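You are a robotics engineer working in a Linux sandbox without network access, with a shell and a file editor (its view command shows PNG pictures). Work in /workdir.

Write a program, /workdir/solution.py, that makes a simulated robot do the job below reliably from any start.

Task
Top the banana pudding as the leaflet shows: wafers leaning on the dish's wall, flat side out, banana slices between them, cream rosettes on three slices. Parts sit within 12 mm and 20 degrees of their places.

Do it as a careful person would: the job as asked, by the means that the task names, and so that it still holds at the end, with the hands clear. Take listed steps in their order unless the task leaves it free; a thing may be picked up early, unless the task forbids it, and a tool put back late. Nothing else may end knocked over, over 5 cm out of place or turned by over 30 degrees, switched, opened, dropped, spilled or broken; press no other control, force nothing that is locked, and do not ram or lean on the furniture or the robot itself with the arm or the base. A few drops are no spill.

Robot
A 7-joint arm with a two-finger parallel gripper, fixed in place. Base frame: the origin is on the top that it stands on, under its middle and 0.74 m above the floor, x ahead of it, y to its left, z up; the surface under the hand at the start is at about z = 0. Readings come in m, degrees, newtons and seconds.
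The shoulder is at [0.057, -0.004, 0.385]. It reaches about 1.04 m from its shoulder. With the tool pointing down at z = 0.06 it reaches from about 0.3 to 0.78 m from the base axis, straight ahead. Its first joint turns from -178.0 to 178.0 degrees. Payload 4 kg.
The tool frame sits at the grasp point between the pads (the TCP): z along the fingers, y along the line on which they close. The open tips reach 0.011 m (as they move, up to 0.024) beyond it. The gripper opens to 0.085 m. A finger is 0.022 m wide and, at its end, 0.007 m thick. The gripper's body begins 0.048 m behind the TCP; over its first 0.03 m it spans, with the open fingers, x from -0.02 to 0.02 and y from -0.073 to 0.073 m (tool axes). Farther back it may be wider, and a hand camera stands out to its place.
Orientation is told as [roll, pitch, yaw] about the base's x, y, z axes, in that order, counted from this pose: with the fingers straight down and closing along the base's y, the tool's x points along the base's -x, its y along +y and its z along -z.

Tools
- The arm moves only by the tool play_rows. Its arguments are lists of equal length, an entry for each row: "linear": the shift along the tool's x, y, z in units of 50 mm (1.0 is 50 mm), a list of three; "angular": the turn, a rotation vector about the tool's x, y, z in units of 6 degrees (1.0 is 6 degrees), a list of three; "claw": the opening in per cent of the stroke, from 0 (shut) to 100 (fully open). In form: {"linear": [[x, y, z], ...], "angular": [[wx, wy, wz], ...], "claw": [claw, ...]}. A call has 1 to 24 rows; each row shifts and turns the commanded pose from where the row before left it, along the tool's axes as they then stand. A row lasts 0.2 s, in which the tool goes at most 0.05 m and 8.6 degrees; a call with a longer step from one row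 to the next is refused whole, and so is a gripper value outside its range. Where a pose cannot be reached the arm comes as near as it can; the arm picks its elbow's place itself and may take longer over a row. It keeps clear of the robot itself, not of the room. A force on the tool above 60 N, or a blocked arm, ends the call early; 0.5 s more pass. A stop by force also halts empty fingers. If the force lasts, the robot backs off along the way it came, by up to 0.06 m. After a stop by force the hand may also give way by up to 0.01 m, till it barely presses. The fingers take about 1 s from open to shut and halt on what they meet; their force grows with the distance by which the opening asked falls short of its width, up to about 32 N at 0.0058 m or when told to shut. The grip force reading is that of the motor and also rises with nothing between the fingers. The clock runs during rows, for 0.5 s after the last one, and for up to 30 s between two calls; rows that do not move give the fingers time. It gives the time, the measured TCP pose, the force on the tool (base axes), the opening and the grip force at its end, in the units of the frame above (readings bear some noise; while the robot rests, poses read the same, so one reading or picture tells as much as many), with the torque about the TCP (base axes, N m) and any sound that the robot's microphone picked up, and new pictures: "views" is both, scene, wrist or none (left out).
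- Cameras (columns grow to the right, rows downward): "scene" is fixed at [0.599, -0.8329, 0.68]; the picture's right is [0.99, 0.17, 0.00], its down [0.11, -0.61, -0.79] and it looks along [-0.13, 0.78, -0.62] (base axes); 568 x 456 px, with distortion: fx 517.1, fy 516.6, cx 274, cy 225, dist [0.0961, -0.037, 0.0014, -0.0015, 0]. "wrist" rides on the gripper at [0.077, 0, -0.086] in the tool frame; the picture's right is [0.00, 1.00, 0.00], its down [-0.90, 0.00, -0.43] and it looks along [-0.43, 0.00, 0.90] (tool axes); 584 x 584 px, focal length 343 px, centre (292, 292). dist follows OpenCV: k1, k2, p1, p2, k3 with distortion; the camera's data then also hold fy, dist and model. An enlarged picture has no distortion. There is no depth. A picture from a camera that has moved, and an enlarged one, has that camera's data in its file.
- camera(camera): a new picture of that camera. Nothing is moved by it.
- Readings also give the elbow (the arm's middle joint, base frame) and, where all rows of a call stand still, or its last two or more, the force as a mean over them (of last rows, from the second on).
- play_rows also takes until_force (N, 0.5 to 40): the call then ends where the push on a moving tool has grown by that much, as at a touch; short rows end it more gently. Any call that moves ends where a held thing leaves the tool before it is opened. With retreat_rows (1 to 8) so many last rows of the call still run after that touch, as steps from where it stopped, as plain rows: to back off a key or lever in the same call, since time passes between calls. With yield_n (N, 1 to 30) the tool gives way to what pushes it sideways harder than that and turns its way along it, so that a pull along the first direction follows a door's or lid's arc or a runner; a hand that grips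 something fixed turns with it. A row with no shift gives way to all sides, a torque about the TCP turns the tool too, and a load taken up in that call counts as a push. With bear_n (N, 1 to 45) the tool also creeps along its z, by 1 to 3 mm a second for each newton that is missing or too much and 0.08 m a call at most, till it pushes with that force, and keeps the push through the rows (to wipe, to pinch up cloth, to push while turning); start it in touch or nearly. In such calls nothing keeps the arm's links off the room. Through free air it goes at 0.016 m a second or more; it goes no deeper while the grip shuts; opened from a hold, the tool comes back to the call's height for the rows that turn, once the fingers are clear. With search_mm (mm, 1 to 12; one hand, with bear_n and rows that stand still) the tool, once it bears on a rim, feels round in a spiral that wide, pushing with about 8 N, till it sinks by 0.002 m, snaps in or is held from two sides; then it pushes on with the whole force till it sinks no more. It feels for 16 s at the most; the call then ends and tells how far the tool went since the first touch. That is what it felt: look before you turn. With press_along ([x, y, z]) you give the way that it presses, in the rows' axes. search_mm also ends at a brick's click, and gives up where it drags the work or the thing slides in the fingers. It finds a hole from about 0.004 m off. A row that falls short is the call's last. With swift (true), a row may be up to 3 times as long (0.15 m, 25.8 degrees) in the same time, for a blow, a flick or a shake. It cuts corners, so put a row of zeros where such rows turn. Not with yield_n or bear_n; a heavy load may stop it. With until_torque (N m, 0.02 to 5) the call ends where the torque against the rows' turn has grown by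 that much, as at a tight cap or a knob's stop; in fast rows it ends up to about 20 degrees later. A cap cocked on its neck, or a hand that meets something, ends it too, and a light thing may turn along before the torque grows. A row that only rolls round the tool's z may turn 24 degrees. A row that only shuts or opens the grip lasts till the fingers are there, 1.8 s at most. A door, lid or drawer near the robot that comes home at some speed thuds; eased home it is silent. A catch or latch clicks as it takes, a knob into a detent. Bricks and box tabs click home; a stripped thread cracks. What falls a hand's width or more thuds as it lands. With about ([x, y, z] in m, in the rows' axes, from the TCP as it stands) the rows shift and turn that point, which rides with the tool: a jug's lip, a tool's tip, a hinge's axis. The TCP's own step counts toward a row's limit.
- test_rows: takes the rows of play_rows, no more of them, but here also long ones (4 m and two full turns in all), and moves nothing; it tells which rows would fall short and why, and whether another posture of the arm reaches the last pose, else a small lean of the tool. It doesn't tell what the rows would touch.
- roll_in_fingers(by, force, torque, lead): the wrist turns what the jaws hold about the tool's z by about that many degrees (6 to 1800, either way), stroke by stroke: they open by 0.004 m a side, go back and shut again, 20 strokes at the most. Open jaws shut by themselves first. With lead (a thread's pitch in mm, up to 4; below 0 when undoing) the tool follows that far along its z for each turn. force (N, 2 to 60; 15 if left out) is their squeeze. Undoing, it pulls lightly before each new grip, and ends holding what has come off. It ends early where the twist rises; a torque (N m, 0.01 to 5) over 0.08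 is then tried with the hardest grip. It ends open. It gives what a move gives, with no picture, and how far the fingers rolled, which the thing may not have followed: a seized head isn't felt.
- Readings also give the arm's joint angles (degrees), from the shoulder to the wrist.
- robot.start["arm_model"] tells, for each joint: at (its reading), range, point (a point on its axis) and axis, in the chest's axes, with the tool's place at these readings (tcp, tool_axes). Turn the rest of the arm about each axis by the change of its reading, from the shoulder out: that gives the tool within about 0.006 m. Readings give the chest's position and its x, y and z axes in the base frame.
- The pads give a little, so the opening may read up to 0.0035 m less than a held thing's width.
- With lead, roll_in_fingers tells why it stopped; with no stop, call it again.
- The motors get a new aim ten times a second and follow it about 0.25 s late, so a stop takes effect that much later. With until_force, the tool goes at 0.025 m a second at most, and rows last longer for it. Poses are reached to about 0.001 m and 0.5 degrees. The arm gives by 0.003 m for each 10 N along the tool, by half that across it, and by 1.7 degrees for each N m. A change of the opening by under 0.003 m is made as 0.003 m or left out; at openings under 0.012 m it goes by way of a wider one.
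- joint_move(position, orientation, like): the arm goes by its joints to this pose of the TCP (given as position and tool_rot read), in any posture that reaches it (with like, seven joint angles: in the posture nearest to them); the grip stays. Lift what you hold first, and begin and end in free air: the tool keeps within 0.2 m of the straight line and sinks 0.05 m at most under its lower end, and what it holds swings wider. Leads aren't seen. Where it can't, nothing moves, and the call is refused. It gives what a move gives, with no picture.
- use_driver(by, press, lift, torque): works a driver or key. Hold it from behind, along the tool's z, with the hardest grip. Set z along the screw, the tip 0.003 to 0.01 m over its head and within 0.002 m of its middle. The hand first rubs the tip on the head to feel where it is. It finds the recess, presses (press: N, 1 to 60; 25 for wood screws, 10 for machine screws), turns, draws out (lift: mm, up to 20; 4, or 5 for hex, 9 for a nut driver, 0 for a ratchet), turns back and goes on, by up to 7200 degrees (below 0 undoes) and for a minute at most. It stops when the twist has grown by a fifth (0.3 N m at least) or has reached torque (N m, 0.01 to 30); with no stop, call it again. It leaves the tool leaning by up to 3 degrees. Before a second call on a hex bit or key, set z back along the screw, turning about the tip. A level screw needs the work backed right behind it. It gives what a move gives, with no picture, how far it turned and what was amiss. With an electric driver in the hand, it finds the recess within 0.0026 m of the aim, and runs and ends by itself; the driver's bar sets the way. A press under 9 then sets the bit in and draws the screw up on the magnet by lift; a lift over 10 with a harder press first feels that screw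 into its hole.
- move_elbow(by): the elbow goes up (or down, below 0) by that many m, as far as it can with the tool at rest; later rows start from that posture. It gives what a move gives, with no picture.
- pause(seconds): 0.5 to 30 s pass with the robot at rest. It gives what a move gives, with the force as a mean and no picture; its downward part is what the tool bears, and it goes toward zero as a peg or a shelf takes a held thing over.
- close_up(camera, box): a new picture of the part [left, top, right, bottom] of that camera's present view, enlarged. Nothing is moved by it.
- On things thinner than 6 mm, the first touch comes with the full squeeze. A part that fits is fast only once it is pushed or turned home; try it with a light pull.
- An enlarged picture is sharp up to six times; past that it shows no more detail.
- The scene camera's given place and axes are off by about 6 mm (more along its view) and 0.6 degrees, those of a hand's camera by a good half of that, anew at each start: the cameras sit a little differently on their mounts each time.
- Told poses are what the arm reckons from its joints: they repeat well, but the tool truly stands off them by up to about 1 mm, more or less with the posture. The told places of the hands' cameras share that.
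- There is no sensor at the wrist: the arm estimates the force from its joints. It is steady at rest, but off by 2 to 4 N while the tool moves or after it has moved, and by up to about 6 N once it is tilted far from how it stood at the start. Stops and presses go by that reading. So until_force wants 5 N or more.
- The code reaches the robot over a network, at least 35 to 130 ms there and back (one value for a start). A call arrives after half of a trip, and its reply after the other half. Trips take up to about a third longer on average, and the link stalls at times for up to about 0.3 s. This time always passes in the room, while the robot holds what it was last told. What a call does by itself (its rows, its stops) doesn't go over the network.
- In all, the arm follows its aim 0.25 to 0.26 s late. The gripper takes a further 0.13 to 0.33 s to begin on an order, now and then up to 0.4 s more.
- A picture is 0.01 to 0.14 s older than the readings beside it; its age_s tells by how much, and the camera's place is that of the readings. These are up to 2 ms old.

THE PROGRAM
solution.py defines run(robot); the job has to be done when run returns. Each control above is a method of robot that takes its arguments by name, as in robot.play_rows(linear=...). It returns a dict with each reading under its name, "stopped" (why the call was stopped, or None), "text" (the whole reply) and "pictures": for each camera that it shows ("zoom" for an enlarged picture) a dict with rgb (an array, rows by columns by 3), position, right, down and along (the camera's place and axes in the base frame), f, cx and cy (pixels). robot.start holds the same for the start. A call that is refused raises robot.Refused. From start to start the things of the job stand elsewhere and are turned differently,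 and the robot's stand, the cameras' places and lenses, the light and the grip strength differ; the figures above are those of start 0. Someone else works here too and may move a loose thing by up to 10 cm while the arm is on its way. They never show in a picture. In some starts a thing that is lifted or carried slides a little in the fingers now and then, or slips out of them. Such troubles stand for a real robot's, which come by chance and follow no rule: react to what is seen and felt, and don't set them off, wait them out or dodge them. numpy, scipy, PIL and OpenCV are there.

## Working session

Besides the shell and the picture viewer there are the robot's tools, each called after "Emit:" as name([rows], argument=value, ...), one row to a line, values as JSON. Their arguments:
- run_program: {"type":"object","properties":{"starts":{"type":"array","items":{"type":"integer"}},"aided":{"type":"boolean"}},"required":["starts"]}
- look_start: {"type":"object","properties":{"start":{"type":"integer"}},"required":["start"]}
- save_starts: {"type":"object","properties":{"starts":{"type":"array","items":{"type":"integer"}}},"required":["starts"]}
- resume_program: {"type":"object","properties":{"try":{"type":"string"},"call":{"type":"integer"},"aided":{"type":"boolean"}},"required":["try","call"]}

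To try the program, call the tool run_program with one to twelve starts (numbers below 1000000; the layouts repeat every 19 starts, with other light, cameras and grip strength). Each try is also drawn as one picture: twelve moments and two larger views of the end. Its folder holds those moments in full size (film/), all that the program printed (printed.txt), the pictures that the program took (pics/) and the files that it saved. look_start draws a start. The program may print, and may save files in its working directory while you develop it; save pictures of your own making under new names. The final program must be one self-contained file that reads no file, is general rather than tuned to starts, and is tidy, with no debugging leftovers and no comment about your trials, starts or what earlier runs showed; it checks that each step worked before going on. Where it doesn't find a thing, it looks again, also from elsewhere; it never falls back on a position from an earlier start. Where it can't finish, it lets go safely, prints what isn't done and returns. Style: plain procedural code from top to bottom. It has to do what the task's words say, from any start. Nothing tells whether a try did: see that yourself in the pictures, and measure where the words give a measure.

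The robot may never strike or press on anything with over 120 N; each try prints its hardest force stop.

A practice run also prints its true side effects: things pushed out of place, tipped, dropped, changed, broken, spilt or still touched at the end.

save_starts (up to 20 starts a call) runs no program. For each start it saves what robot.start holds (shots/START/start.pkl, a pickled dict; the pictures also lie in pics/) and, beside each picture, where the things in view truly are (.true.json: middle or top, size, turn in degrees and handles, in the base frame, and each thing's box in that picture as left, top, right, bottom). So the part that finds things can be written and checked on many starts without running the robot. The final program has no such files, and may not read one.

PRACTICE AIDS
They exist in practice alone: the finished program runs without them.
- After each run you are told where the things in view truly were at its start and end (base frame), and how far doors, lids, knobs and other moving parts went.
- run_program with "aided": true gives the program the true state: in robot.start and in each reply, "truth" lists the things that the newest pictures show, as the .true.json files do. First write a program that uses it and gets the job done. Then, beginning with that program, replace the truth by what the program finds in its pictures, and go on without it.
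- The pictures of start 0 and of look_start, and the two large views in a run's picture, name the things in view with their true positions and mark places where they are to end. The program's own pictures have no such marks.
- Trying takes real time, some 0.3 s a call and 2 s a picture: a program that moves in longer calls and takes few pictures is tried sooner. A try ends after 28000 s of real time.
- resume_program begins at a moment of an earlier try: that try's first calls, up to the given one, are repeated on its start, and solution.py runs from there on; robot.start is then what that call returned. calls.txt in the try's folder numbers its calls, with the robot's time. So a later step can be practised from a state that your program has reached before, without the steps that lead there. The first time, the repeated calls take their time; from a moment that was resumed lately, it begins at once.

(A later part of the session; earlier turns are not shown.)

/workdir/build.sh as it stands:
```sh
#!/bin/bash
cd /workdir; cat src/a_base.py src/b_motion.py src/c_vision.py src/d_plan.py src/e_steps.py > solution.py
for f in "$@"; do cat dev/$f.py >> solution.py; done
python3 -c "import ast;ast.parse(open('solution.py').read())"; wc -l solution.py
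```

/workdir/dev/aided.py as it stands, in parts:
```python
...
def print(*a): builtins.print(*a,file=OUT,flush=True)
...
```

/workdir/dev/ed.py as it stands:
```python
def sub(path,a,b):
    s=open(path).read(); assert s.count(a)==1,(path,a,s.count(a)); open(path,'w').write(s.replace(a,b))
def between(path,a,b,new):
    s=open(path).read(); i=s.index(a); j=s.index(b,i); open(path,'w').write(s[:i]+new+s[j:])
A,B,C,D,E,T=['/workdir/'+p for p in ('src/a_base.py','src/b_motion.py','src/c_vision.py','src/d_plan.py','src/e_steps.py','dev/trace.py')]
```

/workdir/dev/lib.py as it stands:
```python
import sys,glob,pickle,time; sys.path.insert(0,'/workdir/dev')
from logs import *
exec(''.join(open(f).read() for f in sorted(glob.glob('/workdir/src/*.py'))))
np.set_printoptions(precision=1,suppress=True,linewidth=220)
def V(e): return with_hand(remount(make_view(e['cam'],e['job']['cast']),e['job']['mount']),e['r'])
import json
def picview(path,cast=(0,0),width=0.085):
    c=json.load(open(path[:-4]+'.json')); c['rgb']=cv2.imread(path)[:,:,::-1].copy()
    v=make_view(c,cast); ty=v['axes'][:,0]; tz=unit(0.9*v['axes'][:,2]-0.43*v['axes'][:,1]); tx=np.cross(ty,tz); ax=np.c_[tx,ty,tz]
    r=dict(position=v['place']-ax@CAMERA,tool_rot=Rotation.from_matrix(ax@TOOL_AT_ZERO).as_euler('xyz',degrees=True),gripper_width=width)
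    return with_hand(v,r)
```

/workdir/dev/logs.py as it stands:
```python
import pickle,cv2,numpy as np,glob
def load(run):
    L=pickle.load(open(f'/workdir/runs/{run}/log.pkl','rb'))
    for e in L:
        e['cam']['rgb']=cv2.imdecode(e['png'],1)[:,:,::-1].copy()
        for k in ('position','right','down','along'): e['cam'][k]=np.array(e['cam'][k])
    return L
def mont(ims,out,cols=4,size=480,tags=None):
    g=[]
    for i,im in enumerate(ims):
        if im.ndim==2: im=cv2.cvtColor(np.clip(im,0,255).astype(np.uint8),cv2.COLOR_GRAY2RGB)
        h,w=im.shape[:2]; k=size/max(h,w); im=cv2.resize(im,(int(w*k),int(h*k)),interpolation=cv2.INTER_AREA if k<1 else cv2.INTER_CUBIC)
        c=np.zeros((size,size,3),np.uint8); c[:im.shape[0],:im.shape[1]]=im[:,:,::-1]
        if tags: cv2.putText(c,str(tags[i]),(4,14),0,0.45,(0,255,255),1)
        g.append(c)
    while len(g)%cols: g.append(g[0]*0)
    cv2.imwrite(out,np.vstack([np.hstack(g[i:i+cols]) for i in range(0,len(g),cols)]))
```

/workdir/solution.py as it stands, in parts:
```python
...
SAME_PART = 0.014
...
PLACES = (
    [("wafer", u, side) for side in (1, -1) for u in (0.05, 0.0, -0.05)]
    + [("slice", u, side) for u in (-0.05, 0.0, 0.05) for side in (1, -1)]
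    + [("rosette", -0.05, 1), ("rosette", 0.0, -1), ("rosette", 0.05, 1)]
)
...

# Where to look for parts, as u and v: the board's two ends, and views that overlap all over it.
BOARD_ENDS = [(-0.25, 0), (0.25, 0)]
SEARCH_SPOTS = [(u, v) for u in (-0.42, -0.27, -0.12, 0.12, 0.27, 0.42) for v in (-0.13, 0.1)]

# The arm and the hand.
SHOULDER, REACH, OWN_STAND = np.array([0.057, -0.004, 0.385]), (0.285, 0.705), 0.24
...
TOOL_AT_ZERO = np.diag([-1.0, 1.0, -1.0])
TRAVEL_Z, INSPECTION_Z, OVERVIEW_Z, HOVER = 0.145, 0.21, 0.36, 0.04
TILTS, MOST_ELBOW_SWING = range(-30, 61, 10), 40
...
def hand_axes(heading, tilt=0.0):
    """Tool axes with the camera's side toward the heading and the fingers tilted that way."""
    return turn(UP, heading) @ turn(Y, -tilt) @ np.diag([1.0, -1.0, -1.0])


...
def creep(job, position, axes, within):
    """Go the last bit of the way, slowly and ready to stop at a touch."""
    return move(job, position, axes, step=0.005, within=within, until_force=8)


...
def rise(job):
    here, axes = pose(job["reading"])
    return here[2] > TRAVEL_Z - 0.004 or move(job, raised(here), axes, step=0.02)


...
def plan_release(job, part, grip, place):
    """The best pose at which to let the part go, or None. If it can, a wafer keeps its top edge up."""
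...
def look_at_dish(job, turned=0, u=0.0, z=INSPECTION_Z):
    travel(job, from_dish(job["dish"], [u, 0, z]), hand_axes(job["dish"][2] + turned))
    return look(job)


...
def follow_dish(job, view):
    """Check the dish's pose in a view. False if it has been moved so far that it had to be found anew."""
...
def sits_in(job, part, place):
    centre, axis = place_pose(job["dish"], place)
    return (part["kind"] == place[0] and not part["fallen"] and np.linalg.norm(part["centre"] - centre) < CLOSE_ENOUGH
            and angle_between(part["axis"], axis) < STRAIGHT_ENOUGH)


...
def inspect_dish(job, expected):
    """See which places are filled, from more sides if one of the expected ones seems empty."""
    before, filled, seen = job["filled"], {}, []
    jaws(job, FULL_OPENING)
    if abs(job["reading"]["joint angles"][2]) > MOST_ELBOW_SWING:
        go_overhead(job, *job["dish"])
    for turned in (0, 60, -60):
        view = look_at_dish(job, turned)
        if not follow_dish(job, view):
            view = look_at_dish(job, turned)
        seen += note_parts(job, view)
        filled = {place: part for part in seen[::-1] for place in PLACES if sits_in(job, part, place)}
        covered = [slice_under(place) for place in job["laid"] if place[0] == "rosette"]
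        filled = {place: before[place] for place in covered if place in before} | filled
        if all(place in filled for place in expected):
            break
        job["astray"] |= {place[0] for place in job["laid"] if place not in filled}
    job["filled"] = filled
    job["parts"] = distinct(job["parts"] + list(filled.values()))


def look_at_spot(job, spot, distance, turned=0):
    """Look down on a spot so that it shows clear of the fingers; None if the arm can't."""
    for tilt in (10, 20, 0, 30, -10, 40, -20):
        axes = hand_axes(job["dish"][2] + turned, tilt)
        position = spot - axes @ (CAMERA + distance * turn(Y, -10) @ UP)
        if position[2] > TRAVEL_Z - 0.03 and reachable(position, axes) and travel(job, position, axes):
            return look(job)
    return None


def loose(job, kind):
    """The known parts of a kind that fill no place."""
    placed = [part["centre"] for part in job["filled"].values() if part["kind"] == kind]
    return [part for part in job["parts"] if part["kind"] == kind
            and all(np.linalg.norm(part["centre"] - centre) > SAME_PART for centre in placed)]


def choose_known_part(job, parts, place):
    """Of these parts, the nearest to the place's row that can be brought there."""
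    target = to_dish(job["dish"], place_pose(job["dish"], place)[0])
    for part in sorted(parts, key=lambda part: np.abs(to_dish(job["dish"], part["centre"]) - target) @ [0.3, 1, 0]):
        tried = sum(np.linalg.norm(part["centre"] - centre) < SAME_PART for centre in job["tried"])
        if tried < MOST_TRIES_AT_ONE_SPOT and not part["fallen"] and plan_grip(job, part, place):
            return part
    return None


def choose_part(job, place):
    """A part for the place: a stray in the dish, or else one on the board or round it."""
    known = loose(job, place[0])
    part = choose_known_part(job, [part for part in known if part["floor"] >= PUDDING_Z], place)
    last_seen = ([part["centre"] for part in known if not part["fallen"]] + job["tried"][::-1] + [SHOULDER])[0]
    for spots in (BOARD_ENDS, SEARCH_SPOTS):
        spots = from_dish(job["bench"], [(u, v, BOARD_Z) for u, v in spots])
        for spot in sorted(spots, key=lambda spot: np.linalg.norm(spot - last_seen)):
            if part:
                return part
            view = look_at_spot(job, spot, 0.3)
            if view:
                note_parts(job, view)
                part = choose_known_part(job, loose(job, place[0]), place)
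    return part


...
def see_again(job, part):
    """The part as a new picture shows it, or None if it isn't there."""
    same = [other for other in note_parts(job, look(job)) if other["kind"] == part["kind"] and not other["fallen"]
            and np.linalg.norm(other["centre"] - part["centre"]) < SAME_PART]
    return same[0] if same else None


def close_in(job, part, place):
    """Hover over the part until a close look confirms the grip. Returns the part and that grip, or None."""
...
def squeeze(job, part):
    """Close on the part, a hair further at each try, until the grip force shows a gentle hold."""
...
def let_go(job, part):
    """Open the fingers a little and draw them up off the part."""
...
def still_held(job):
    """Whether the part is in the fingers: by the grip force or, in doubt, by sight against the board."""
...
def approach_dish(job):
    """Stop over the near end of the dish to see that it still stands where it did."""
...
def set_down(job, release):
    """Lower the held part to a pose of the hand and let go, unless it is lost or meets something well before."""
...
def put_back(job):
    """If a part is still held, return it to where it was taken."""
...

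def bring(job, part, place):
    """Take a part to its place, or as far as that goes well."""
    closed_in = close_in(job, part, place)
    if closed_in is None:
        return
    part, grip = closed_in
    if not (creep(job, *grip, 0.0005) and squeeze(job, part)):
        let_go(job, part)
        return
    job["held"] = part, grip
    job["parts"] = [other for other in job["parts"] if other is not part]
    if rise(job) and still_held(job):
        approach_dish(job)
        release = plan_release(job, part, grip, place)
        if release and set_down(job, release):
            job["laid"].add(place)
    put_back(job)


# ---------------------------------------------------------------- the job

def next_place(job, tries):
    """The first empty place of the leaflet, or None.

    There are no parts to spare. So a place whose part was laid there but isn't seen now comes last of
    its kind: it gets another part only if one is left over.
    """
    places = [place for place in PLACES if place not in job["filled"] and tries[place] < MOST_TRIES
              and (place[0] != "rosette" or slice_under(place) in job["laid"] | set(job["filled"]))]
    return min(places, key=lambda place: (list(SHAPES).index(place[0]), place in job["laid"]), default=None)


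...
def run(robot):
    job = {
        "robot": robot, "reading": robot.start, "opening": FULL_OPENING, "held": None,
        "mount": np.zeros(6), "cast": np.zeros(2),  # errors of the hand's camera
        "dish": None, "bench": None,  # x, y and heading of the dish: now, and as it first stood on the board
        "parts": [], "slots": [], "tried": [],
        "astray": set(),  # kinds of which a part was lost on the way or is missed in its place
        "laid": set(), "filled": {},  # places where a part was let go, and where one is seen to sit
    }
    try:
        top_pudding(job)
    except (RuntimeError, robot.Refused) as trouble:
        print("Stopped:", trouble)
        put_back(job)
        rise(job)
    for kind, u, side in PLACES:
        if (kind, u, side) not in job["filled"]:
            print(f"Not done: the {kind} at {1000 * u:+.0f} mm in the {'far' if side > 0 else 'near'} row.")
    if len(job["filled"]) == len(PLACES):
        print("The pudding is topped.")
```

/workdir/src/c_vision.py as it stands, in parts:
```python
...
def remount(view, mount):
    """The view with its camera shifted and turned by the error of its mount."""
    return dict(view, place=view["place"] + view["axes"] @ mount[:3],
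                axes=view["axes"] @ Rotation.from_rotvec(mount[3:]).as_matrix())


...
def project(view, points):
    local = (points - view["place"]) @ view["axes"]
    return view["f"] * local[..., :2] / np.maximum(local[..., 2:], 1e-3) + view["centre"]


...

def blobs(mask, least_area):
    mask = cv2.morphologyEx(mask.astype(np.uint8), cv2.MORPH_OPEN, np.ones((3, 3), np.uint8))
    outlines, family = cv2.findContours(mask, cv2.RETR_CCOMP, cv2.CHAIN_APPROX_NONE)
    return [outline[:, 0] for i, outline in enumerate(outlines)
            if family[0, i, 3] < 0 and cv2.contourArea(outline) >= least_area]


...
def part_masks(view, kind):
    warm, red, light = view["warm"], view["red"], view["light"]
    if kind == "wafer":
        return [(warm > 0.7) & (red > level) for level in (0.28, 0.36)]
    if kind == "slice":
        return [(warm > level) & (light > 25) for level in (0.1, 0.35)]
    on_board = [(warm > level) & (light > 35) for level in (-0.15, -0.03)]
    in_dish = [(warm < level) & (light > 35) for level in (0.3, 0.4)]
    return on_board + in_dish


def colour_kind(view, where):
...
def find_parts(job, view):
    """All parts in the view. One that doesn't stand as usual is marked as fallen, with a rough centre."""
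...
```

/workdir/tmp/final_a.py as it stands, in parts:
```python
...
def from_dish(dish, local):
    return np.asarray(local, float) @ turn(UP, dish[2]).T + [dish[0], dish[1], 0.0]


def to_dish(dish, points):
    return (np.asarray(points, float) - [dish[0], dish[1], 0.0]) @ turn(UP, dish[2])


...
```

View /workdir/runs/036_start1014/film.png

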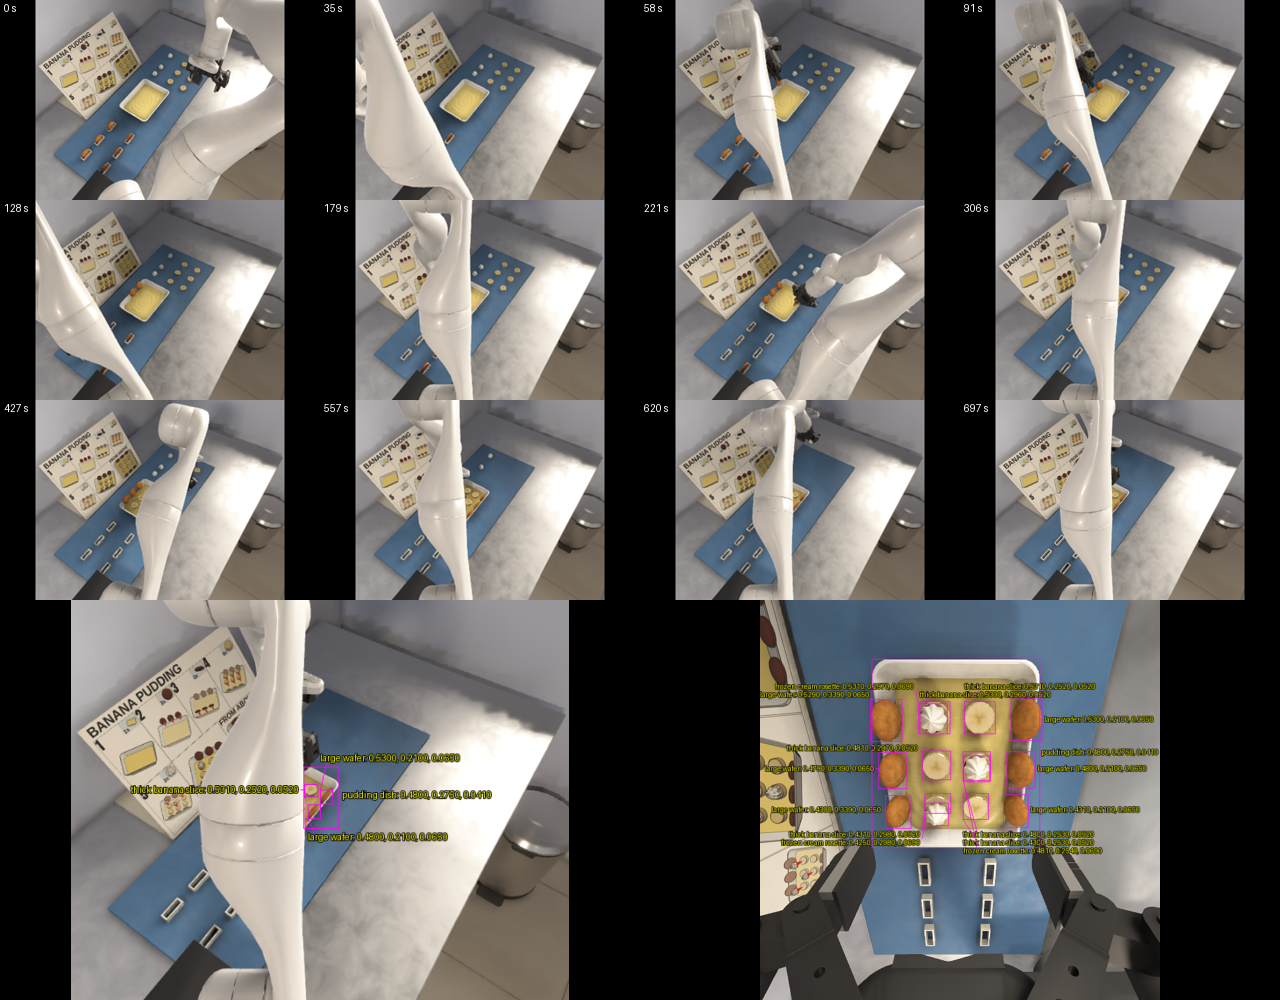

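```bash
cd /workdir && grep -v "grip_force\|approach_dish\|still_held: True" /tmp/rp_036_start1014/out.txt | cut -c1-170 | tail -18; for r in 035_start1002 035_start1008 036_start1012 036_start1016 035_start1003; do echo $r $(ls runs/$r/pics/*wrist.png | wc -l) $(head -1 /tmp/rp_$r.txt); done; grep -v "grip_force\|approach_dish" /tmp/rp_035_start1002/out.txt | cut -c1-150 | tail -6; python3 - <<'E'
import sys; sys.path.insert(0,'/workdir/dev')
from logs import *
P=sorted(glob.glob('/workdir/runs/036_start1014/pics/*wrist.png'))[-12:]
mont([cv2.imread(p)[60:420,112:472,::-1] for p in P],'/workdir/tmp/m2.png',6,250,[p.split('/')[-1] for p in P])
E
```

```text
 502.0 close_in: ('rosette', -0.05, 1) [180.3  69.5  41.3] h0 t0 l0
 513.0 set_down: True [-48.9  22.1  84.8] h-0 t0 l0
 525.0 inspect_dish: 12 filled; None; missing [('rosette', -0.05, 1)]
 529.0 see_again: rosette[236.6  68.2  28. ] ax[  0.   0. 100.] m0.49 -> rosette[237.3  68.6  28. ] ax[  0.   0. 100.] m0.31 
 533.0 close_in: ('rosette', 0.0, -1) [233.1  68.6  42.8] h0 t10 l0
 546.0 set_down: True [ -3.3 -21.3  86.3] h-10 t10 l0
 546.0 inspect_dish: 13 filled; rosette[  1.1 -21.4  69. ] ax[  0.   0. 100.] m0.37; missing []
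 557.0 see_again: rosette[333.3  72.2  28. ] ax[  0.   0. 100.] m0.33 -> rosette[334.   72.2  28. ] ax[  0.   0. 100.] m0.29 
 561.0 close_in: ('rosette', 0.05, 1) [328.1  72.2  43.6] h0 t30 l0
 574.0 set_down: True [45.  22.4 87.1] h-10 t30 l0
 574.0 inspect_dish: 14 filled; rosette[50.7 22.3 69. ] ax[  0.   0. 100.] m0.44; missing []
 602.0 see_again: rosette[-50.2  23.2  69. ] ax[  0.   0. 100.] m0.54 -> rosette[-49.5  22.3  69. ] ax[  0.   0. 100.] m0.53 
 606.0 close_in: ('rosette', -0.05, 1) [-49.5  22.3  82.3] h-45 t0 l0
 620.0 go_overhead: [0, 0, 0, 0, 0, 0, 0]
 620.0 find_dish: [479.4 274.1   0.3]
 620.0 follow_dish: False [-0.1 -0.6  0.2]
 627.0 set_down: True [-54.2  23.4  84.8] h0 t0 l0
 627.0 inspect_dish: 15 filled; rosette[-55.   23.2  69. ] ax[  0.   0. 100.] m0.53; missing []
035_start1002 71 diverged at 353_wrist.png 0.1368
035_start1008 73 diverged at 351_wrist.png 0.1605
036_start1012 72 diverged at 359_wrist.png 0.1609
036_start1016 78 diverged at 320_wrist.png 0.1603
035_start1003 71 The pudding is topped.
  File "<string>", line 25, in look
  File "/workdir/tmp/replay2.py", line 29, in camera
    if s.n>8: raise SystemExit
              ^^^^^^^^^^^^^^^^
SystemExit
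```

View /workdir/tmp/m2.png

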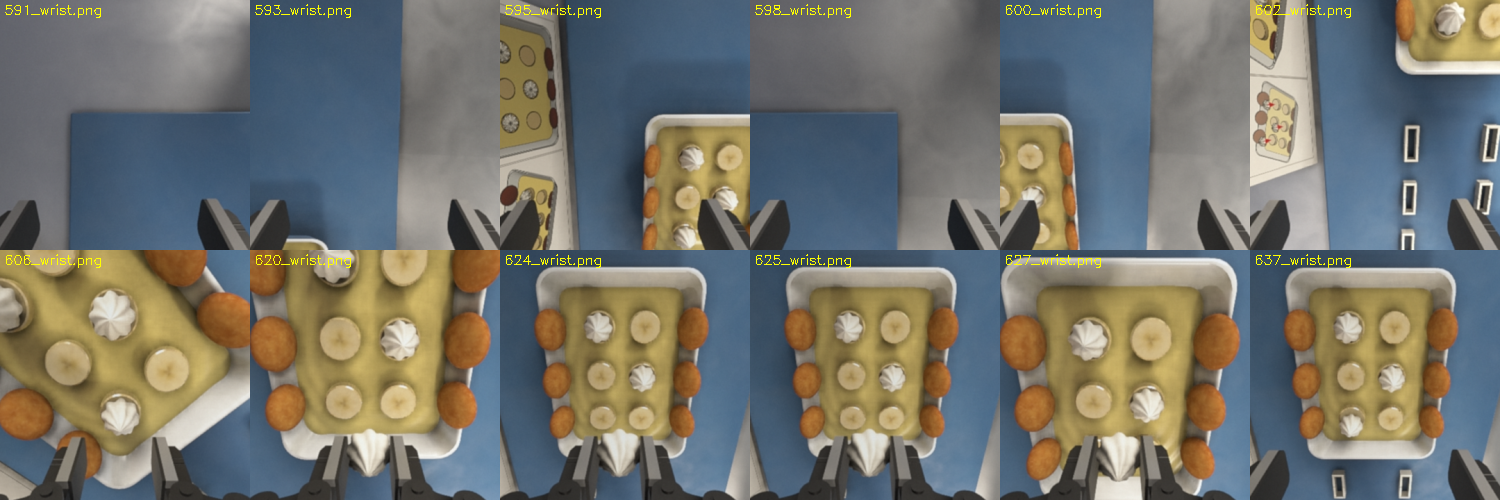

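```bash
cd /workdir && grep calibrate /tmp/rp_036_start1014/out.txt; ls runs/036_start1014/pics/*wrist.png | xargs -n1 basename | tail -30 | head -18 | tr '\n' ' '; cat > tmp/miss2.py <<'E'
import sys,re; sys.path.insert(0,'/workdir/dev')
from lib import *
l=[x for x in open('/tmp/rp_036_start1014/out.txt') if 'calibrate' in x][0]
a=[np.array(x.split(),float) for x in re.findall(r'\[(.*?)\]',l)]
dish=a[0]/[1000,1000,1]; mount=a[1]/1000; cast=a[2]/100; job=dict(dish=dish,bench=dish)
ims=[]
P=[p for p in sorted(glob.glob('/workdir/runs/036_start1014/pics/*wrist.png')) if 515<int(p.split('/')[-1][:3])<528]
for f in P:
    v=remount(picview(f,cast),mount); c0=from_dish(dish,[-0.05,0.022,0.069])
    print(f[-13:],[(p['kind'],np.round(1000*to_dish(dish,p['centre'])).tolist(),round(float(p['misfit']),2)) for p in find_parts(job,v) if np.linalg.norm(p['centre']-c0)<0.03])
    c,r=project(v,c0).astype(int); w=np.s_[r-35:r+35,c-35:c+35]; M=part_masks(v,'rosette')
    ims+=[v['rgb'][w].astype(np.uint8),255*M[2][w],255*M[3][w],400*v['warm'][w]]
mont(ims,'/workdir/tmp/m.png',4,200)
E
python3 tmp/miss2.py
```

```text
  18.0 calibrate: [479.5 274.7   0.1] mount [ 3.7 -0.5 -4.1 -5.2  1.4  4.1] cast [ 1.5 -0.8]
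496_wrist.png 498_wrist.png 502_wrist.png 513_wrist.png 523_wrist.png 525_wrist.png 527_wrist.png 529_wrist.png 533_wrist.png 546_wrist.png 555_wrist.png 557_wrist.png 561_wrist.png 574_wrist.png 583_wrist.png 585_wrist.png 587_wrist.png 589_wrist.png 523_wrist.png [('rosette', [-49.0, 22.0, 69.0], 1.45)]
525_wrist.png [('rosette', [-49.0, 22.0, 69.0], 1.38)]
527_wrist.png [('slice', [-53.0, 26.0, 52.0], 0.0), ('rosette', [-49.0, 22.0, 69.0], 1.47)]
```

View /workdir/tmp/m.png

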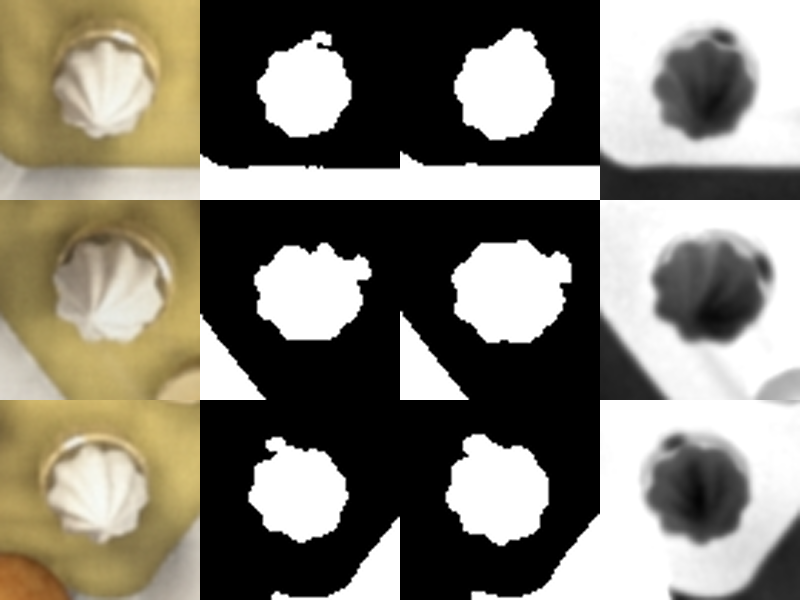

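```bash
cd /workdir && echo before; python3 dev/score.py 024 025 031 032 2>&1 | grep rosette; python3 - <<'E'
import sys; sys.path.insert(0,'dev')
from ed import *
sub(C,'''    in_dish = [(warm < level) & (light > 35) for level in (0.3, 0.4)]
    return on_board + in_dish
''','''    in_dish = [(warm < level) & (light > 35) for level in (0.3, 0.4)]
    # A glint on the slice under a rosette is as white as the cream, but small.
    return on_board + in_dish + [without_specks(in_dish[0], cv2.getStructuringElement(cv2.MORPH_ELLIPSE, (13, 13)))]
''')
sub(C,'''def blobs(mask, least_area):
    mask = cv2.morphologyEx(mask.astype(np.uint8), cv2.MORPH_OPEN, np.ones((3, 3), np.uint8))
    outlines, family''','''def without_specks(mask, least_shape):
    return cv2.morphologyEx(mask.astype(np.uint8), cv2.MORPH_OPEN, least_shape)


def blobs(mask, least_area):
    mask = without_specks(mask, np.ones((3, 3), np.uint8))
    outlines, family''')
E
python3 tmp/miss2.py; echo after; python3 dev/score.py 024 025 031 032 2>&1 | grep -v wafer; python3 - <<'E'
import pickle
for r in pickle.load(open('/tmp/score.pkl','rb')):
    if r[1]=='rosette' and r[2] in('ghost','ghostD','fallen','miss'): print(r[0],r[2],round(float(r[4]),2),*r[5:])
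E
```

```text
before
insp rosette {'ok': 164, 'ghostFD': 22, 'ghostF': 201, 'fallen': 1} err [1.4 3.3 3.4] misfit [0.6, 1.24]
near rosette {'ok': 80, 'ghostF': 14, 'ghostFD': 2} err [0.9 3.7 9.6] misfit [0.36, 0.67]
search rosette {'ok': 483, 'ghostF': 82} err [1.1 2.4 2.5] misfit [0.44, 0.74]
523_wrist.png [('rosette', [-50.0, 22.0, 69.0], 0.41)]
525_wrist.png [('rosette', [-49.0, 22.0, 69.0], 0.73)]
527_wrist.png [('slice', [-53.0, 26.0, 52.0], 0.0), ('rosette', [-50.0, 22.0, 69.0], 0.47)]
after
insp slice {'ok': 837, 'ghostFD': 9} err [1.1 2.4 2.8] misfit [0.0, 0.0]
insp rosette {'ok': 165, 'ghostFD': 37, 'ghostF': 201, 'ghostD': 1} err [1.4 3.3 3.4] misfit [0.53, 1.11]
near slice {'ok': 191, 'ghostF': 2} err [0.8 1.8 2. ] misfit [0.24, 0.7]
near rosette {'ok': 80, 'ghostF': 15, 'ghostFD': 2} err [0.9 3.7 9.6] misfit [0.36, 0.67]
search slice {'ok': 433, 'ghostF': 1} err [1.  2.4 2.6] misfit [0.42, 0.69]
search rosette {'ok': 483, 'ghostF': 83} err [1.1 2.4 2.5] misfit [0.44, 0.74]
insp ghostD 1.13 032_start167 28 [-54.0, -31.0, 69.0]
```

```bash
cd /workdir && python3 - <<'E'
import sys; sys.path.insert(0,'dev')
from ed import *
sub(C,'(13, 13)','(11, 11)')
sub(A,'''# Where to look for parts,''','''# Where the hand stands to look at the dish, as its turn, u and z: the first view, and those for doubts.
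DISH_VIEWS = [(0, 0.0, 0.21), (60, 0.0, 0.21), (-60, 0.0, 0.21), (0, -0.12, 0.145)]

# Where to look for parts,''')
sub(A,'TRAVEL_Z, INSPECTION_Z, OVERVIEW_Z, HOVER = 0.145, 0.21, 0.36, 0.04','TRAVEL_Z, INSPECTION_Z, OVERVIEW_Z, HOVER = 0.145, 0.21, 0.36, 0.04')
sub(A,'''# Where the hand stands to look at the dish, as its turn, u and z: the first view, and those for doubts.
DISH_VIEWS = [(0, 0.0, 0.21), (60, 0.0, 0.21), (-60, 0.0, 0.21), (0, -0.12, 0.145)]

''','')
sub(E,'''    for turned in (0, 60, -60):
        view = look_at_dish(job, turned)
        if not follow_dish(job, view):
            view = look_at_dish(job, turned)
''','''    for stand in ({}, {"turned": 60}, {"turned": -60}, {"u": -0.12, "z": TRAVEL_Z}):
        view = look_at_dish(job, **stand)
        if not follow_dish(job, view):
            view = look_at_dish(job, **stand)
''')
sub(E,'filled = {place: before[place] for place in covered if place in before} | filled','filled |= {place: before[place] for place in covered if place in before}')
between(E,'def loose(','def choose_known_part(','''def is_loose(job, part):
    """Whether a part fills no place."""
    placed = [other["centre"] for other in job["filled"].values() if other["kind"] == part["kind"]]
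    return (all(np.linalg.norm(part["centre"] - centre) > SAME_PART for centre in placed)
            and not any(sits_in(job, part, place) for place in PLACES))


def loose(job, kind):
    return [part for part in job["parts"] if part["kind"] == kind and is_loose(job, part)]


''')
sub(E,'''    """The part as a new picture shows it, or None if it isn't there."""''','''    """The part as a new picture shows it, or None if it isn't there to be taken."""''')
sub(E,'''            and np.linalg.norm(other["centre"] - part["centre"]) < SAME_PART]
    return same[0]''','''            and np.linalg.norm(other["centre"] - part["centre"]) < SAME_PART and is_loose(job, other)]
    return same[0]''')
between(E,'def bring(','# ---------------------------------------------------------------- the job','''def bring(job, part, place):
    """Take a part to its place. Returns what went wrong, or None."""
    job["tried"].append(part["centre"])
    closed_in = close_in(job, part, place)
    if closed_in is None:
        return "a close look didn't confirm the part"
    part, grip = closed_in
    if not (creep(job, *grip, 0.0005) and squeeze(job, part)):
        let_go(job, part)
        return "the fingers got no hold"
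    job["held"] = part, grip
    job["parts"] = [other for other in job["parts"] if other is not part]
    if rise(job) and still_held(job):
        approach_dish(job)
        release = plan_release(job, part, grip, place)
        if release and set_down(job, release):
            job["laid"].add(place)
            return None
    trouble = "the way to the place was blocked" if job["held"] else "the part slipped out"
    put_back(job)
    return trouble


''')
sub(E,'def next_place(job, tries):','''def name_of(place):
    kind, u, side = place
    return f"the {kind} at {1000 * u:+.0f} mm in the {'far' if side > 0 else 'near'} row"


def next_place(job, tries):''')
sub(E,'''        if part:
            job["tried"].append(part["centre"])
            bring(job, part, place)
        rise(job)
        inspect_dish(job, [place, *job["filled"]])
''','''        trouble = bring(job, part, place) if part else "no part was found"
        rise(job)
        inspect_dish(job, [place, *job["filled"]])
        if place not in job["filled"]:
            print(f"Still missing {name_of(place)}: {trouble or 'it was set down but is not seen in its place'}.")
''')
sub(E,'''    for kind, u, side in PLACES:
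        if (kind, u, side) not in job["filled"]:
            print(f"Not done: the {kind} at {1000 * u:+.0f} mm in the {'far' if side > 0 else 'near'} row.")
''','''    for place in PLACES:
        if place not in job["filled"]:
            print(f"Not done: {name_of(place)}.")
''')
E
python3 tmp/miss2.py; python3 dev/score.py 024 025 031 032 2>&1 | grep rosette; ./build.sh; awk 'length>120' solution.py; sed -n '/^def inspect_dish/,/^def look_at_spot/p' solution.py
```

```text
523_wrist.png [('rosette', [-49.0, 22.0, 69.0], 0.41)]
525_wrist.png [('rosette', [-49.0, 22.0, 69.0], 0.6)]
527_wrist.png [('slice', [-53.0, 26.0, 52.0], 0.0), ('rosette', [-50.0, 22.0, 69.0], 0.39)]
insp rosette {'ok': 165, 'ghostFD': 34, 'ghostF': 201} err [1.4 3.3 3.5] misfit [0.52, 1.14]
near rosette {'ok': 80, 'ghostF': 14, 'ghostFD': 2} err [0.9 3.7 9.6] misfit [0.36, 0.67]
search rosette {'ok': 483, 'ghostF': 82} err [1.1 2.4 2.5] misfit [0.44, 0.74]
1006 solution.py
def inspect_dish(job, expected):
    """See which places are filled, from more sides if one of the expected ones seems empty."""
    before, filled, seen = job["filled"], {}, []
    jaws(job, FULL_OPENING)
    if abs(job["reading"]["joint angles"][2]) > MOST_ELBOW_SWING:
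        go_overhead(job, *job["dish"])
    for stand in ({}, {"turned": 60}, {"turned": -60}, {"u": -0.12, "z": TRAVEL_Z}):
        view = look_at_dish(job, **stand)
        if not follow_dish(job, view):
            view = look_at_dish(job, **stand)
        seen += note_parts(job, view)
        filled = {place: part for part in seen[::-1] for place in PLACES if sits_in(job, part, place)}
        covered = [slice_under(place) for place in job["laid"] if place[0] == "rosette"]
        filled |= {place: before[place] for place in covered if place in before}
        if all(place in filled for place in expected):
            break
        job["astray"] |= {place[0] for place in job["laid"] if place not in filled}
    job["filled"] = filled
    job["parts"] = distinct(job["parts"] + list(filled.values()))


def look_at_spot(job, spot, distance, turned=0):
```

```bash
cd /workdir && python3 - <<'E'
import sys; sys.path.insert(0,'dev')
from ed import *
sub(E,'def look_at_spot(job, spot, distance, turned=0):','def look_at_spot(job, spot):')
sub(E,'axes = hand_axes(job["dish"][2] + turned, tilt)','axes = hand_axes(job["dish"][2], tilt)')
sub(E,'CAMERA + distance * turn','CAMERA + SEARCH_DISTANCE * turn')
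sub(E,'look_at_spot(job, spot, 0.3)','look_at_spot(job, spot)')
sub(A,'for v in (-0.13, 0.1)]\n','for v in (-0.13, 0.1)]\nSEARCH_DISTANCE = 0.3\n')
E
./build.sh; md5sum solution.py; cp solution.py tmp/final_b.py; python3 tmp/replay2.py 035_start1003 /workdir/tmp/final_b.py 2>&1 | tail -3
```

```text
1007 solution.py
9772668f5b5e75bf70db73b80f2709f5  solution.py
The pudding is topped.
```

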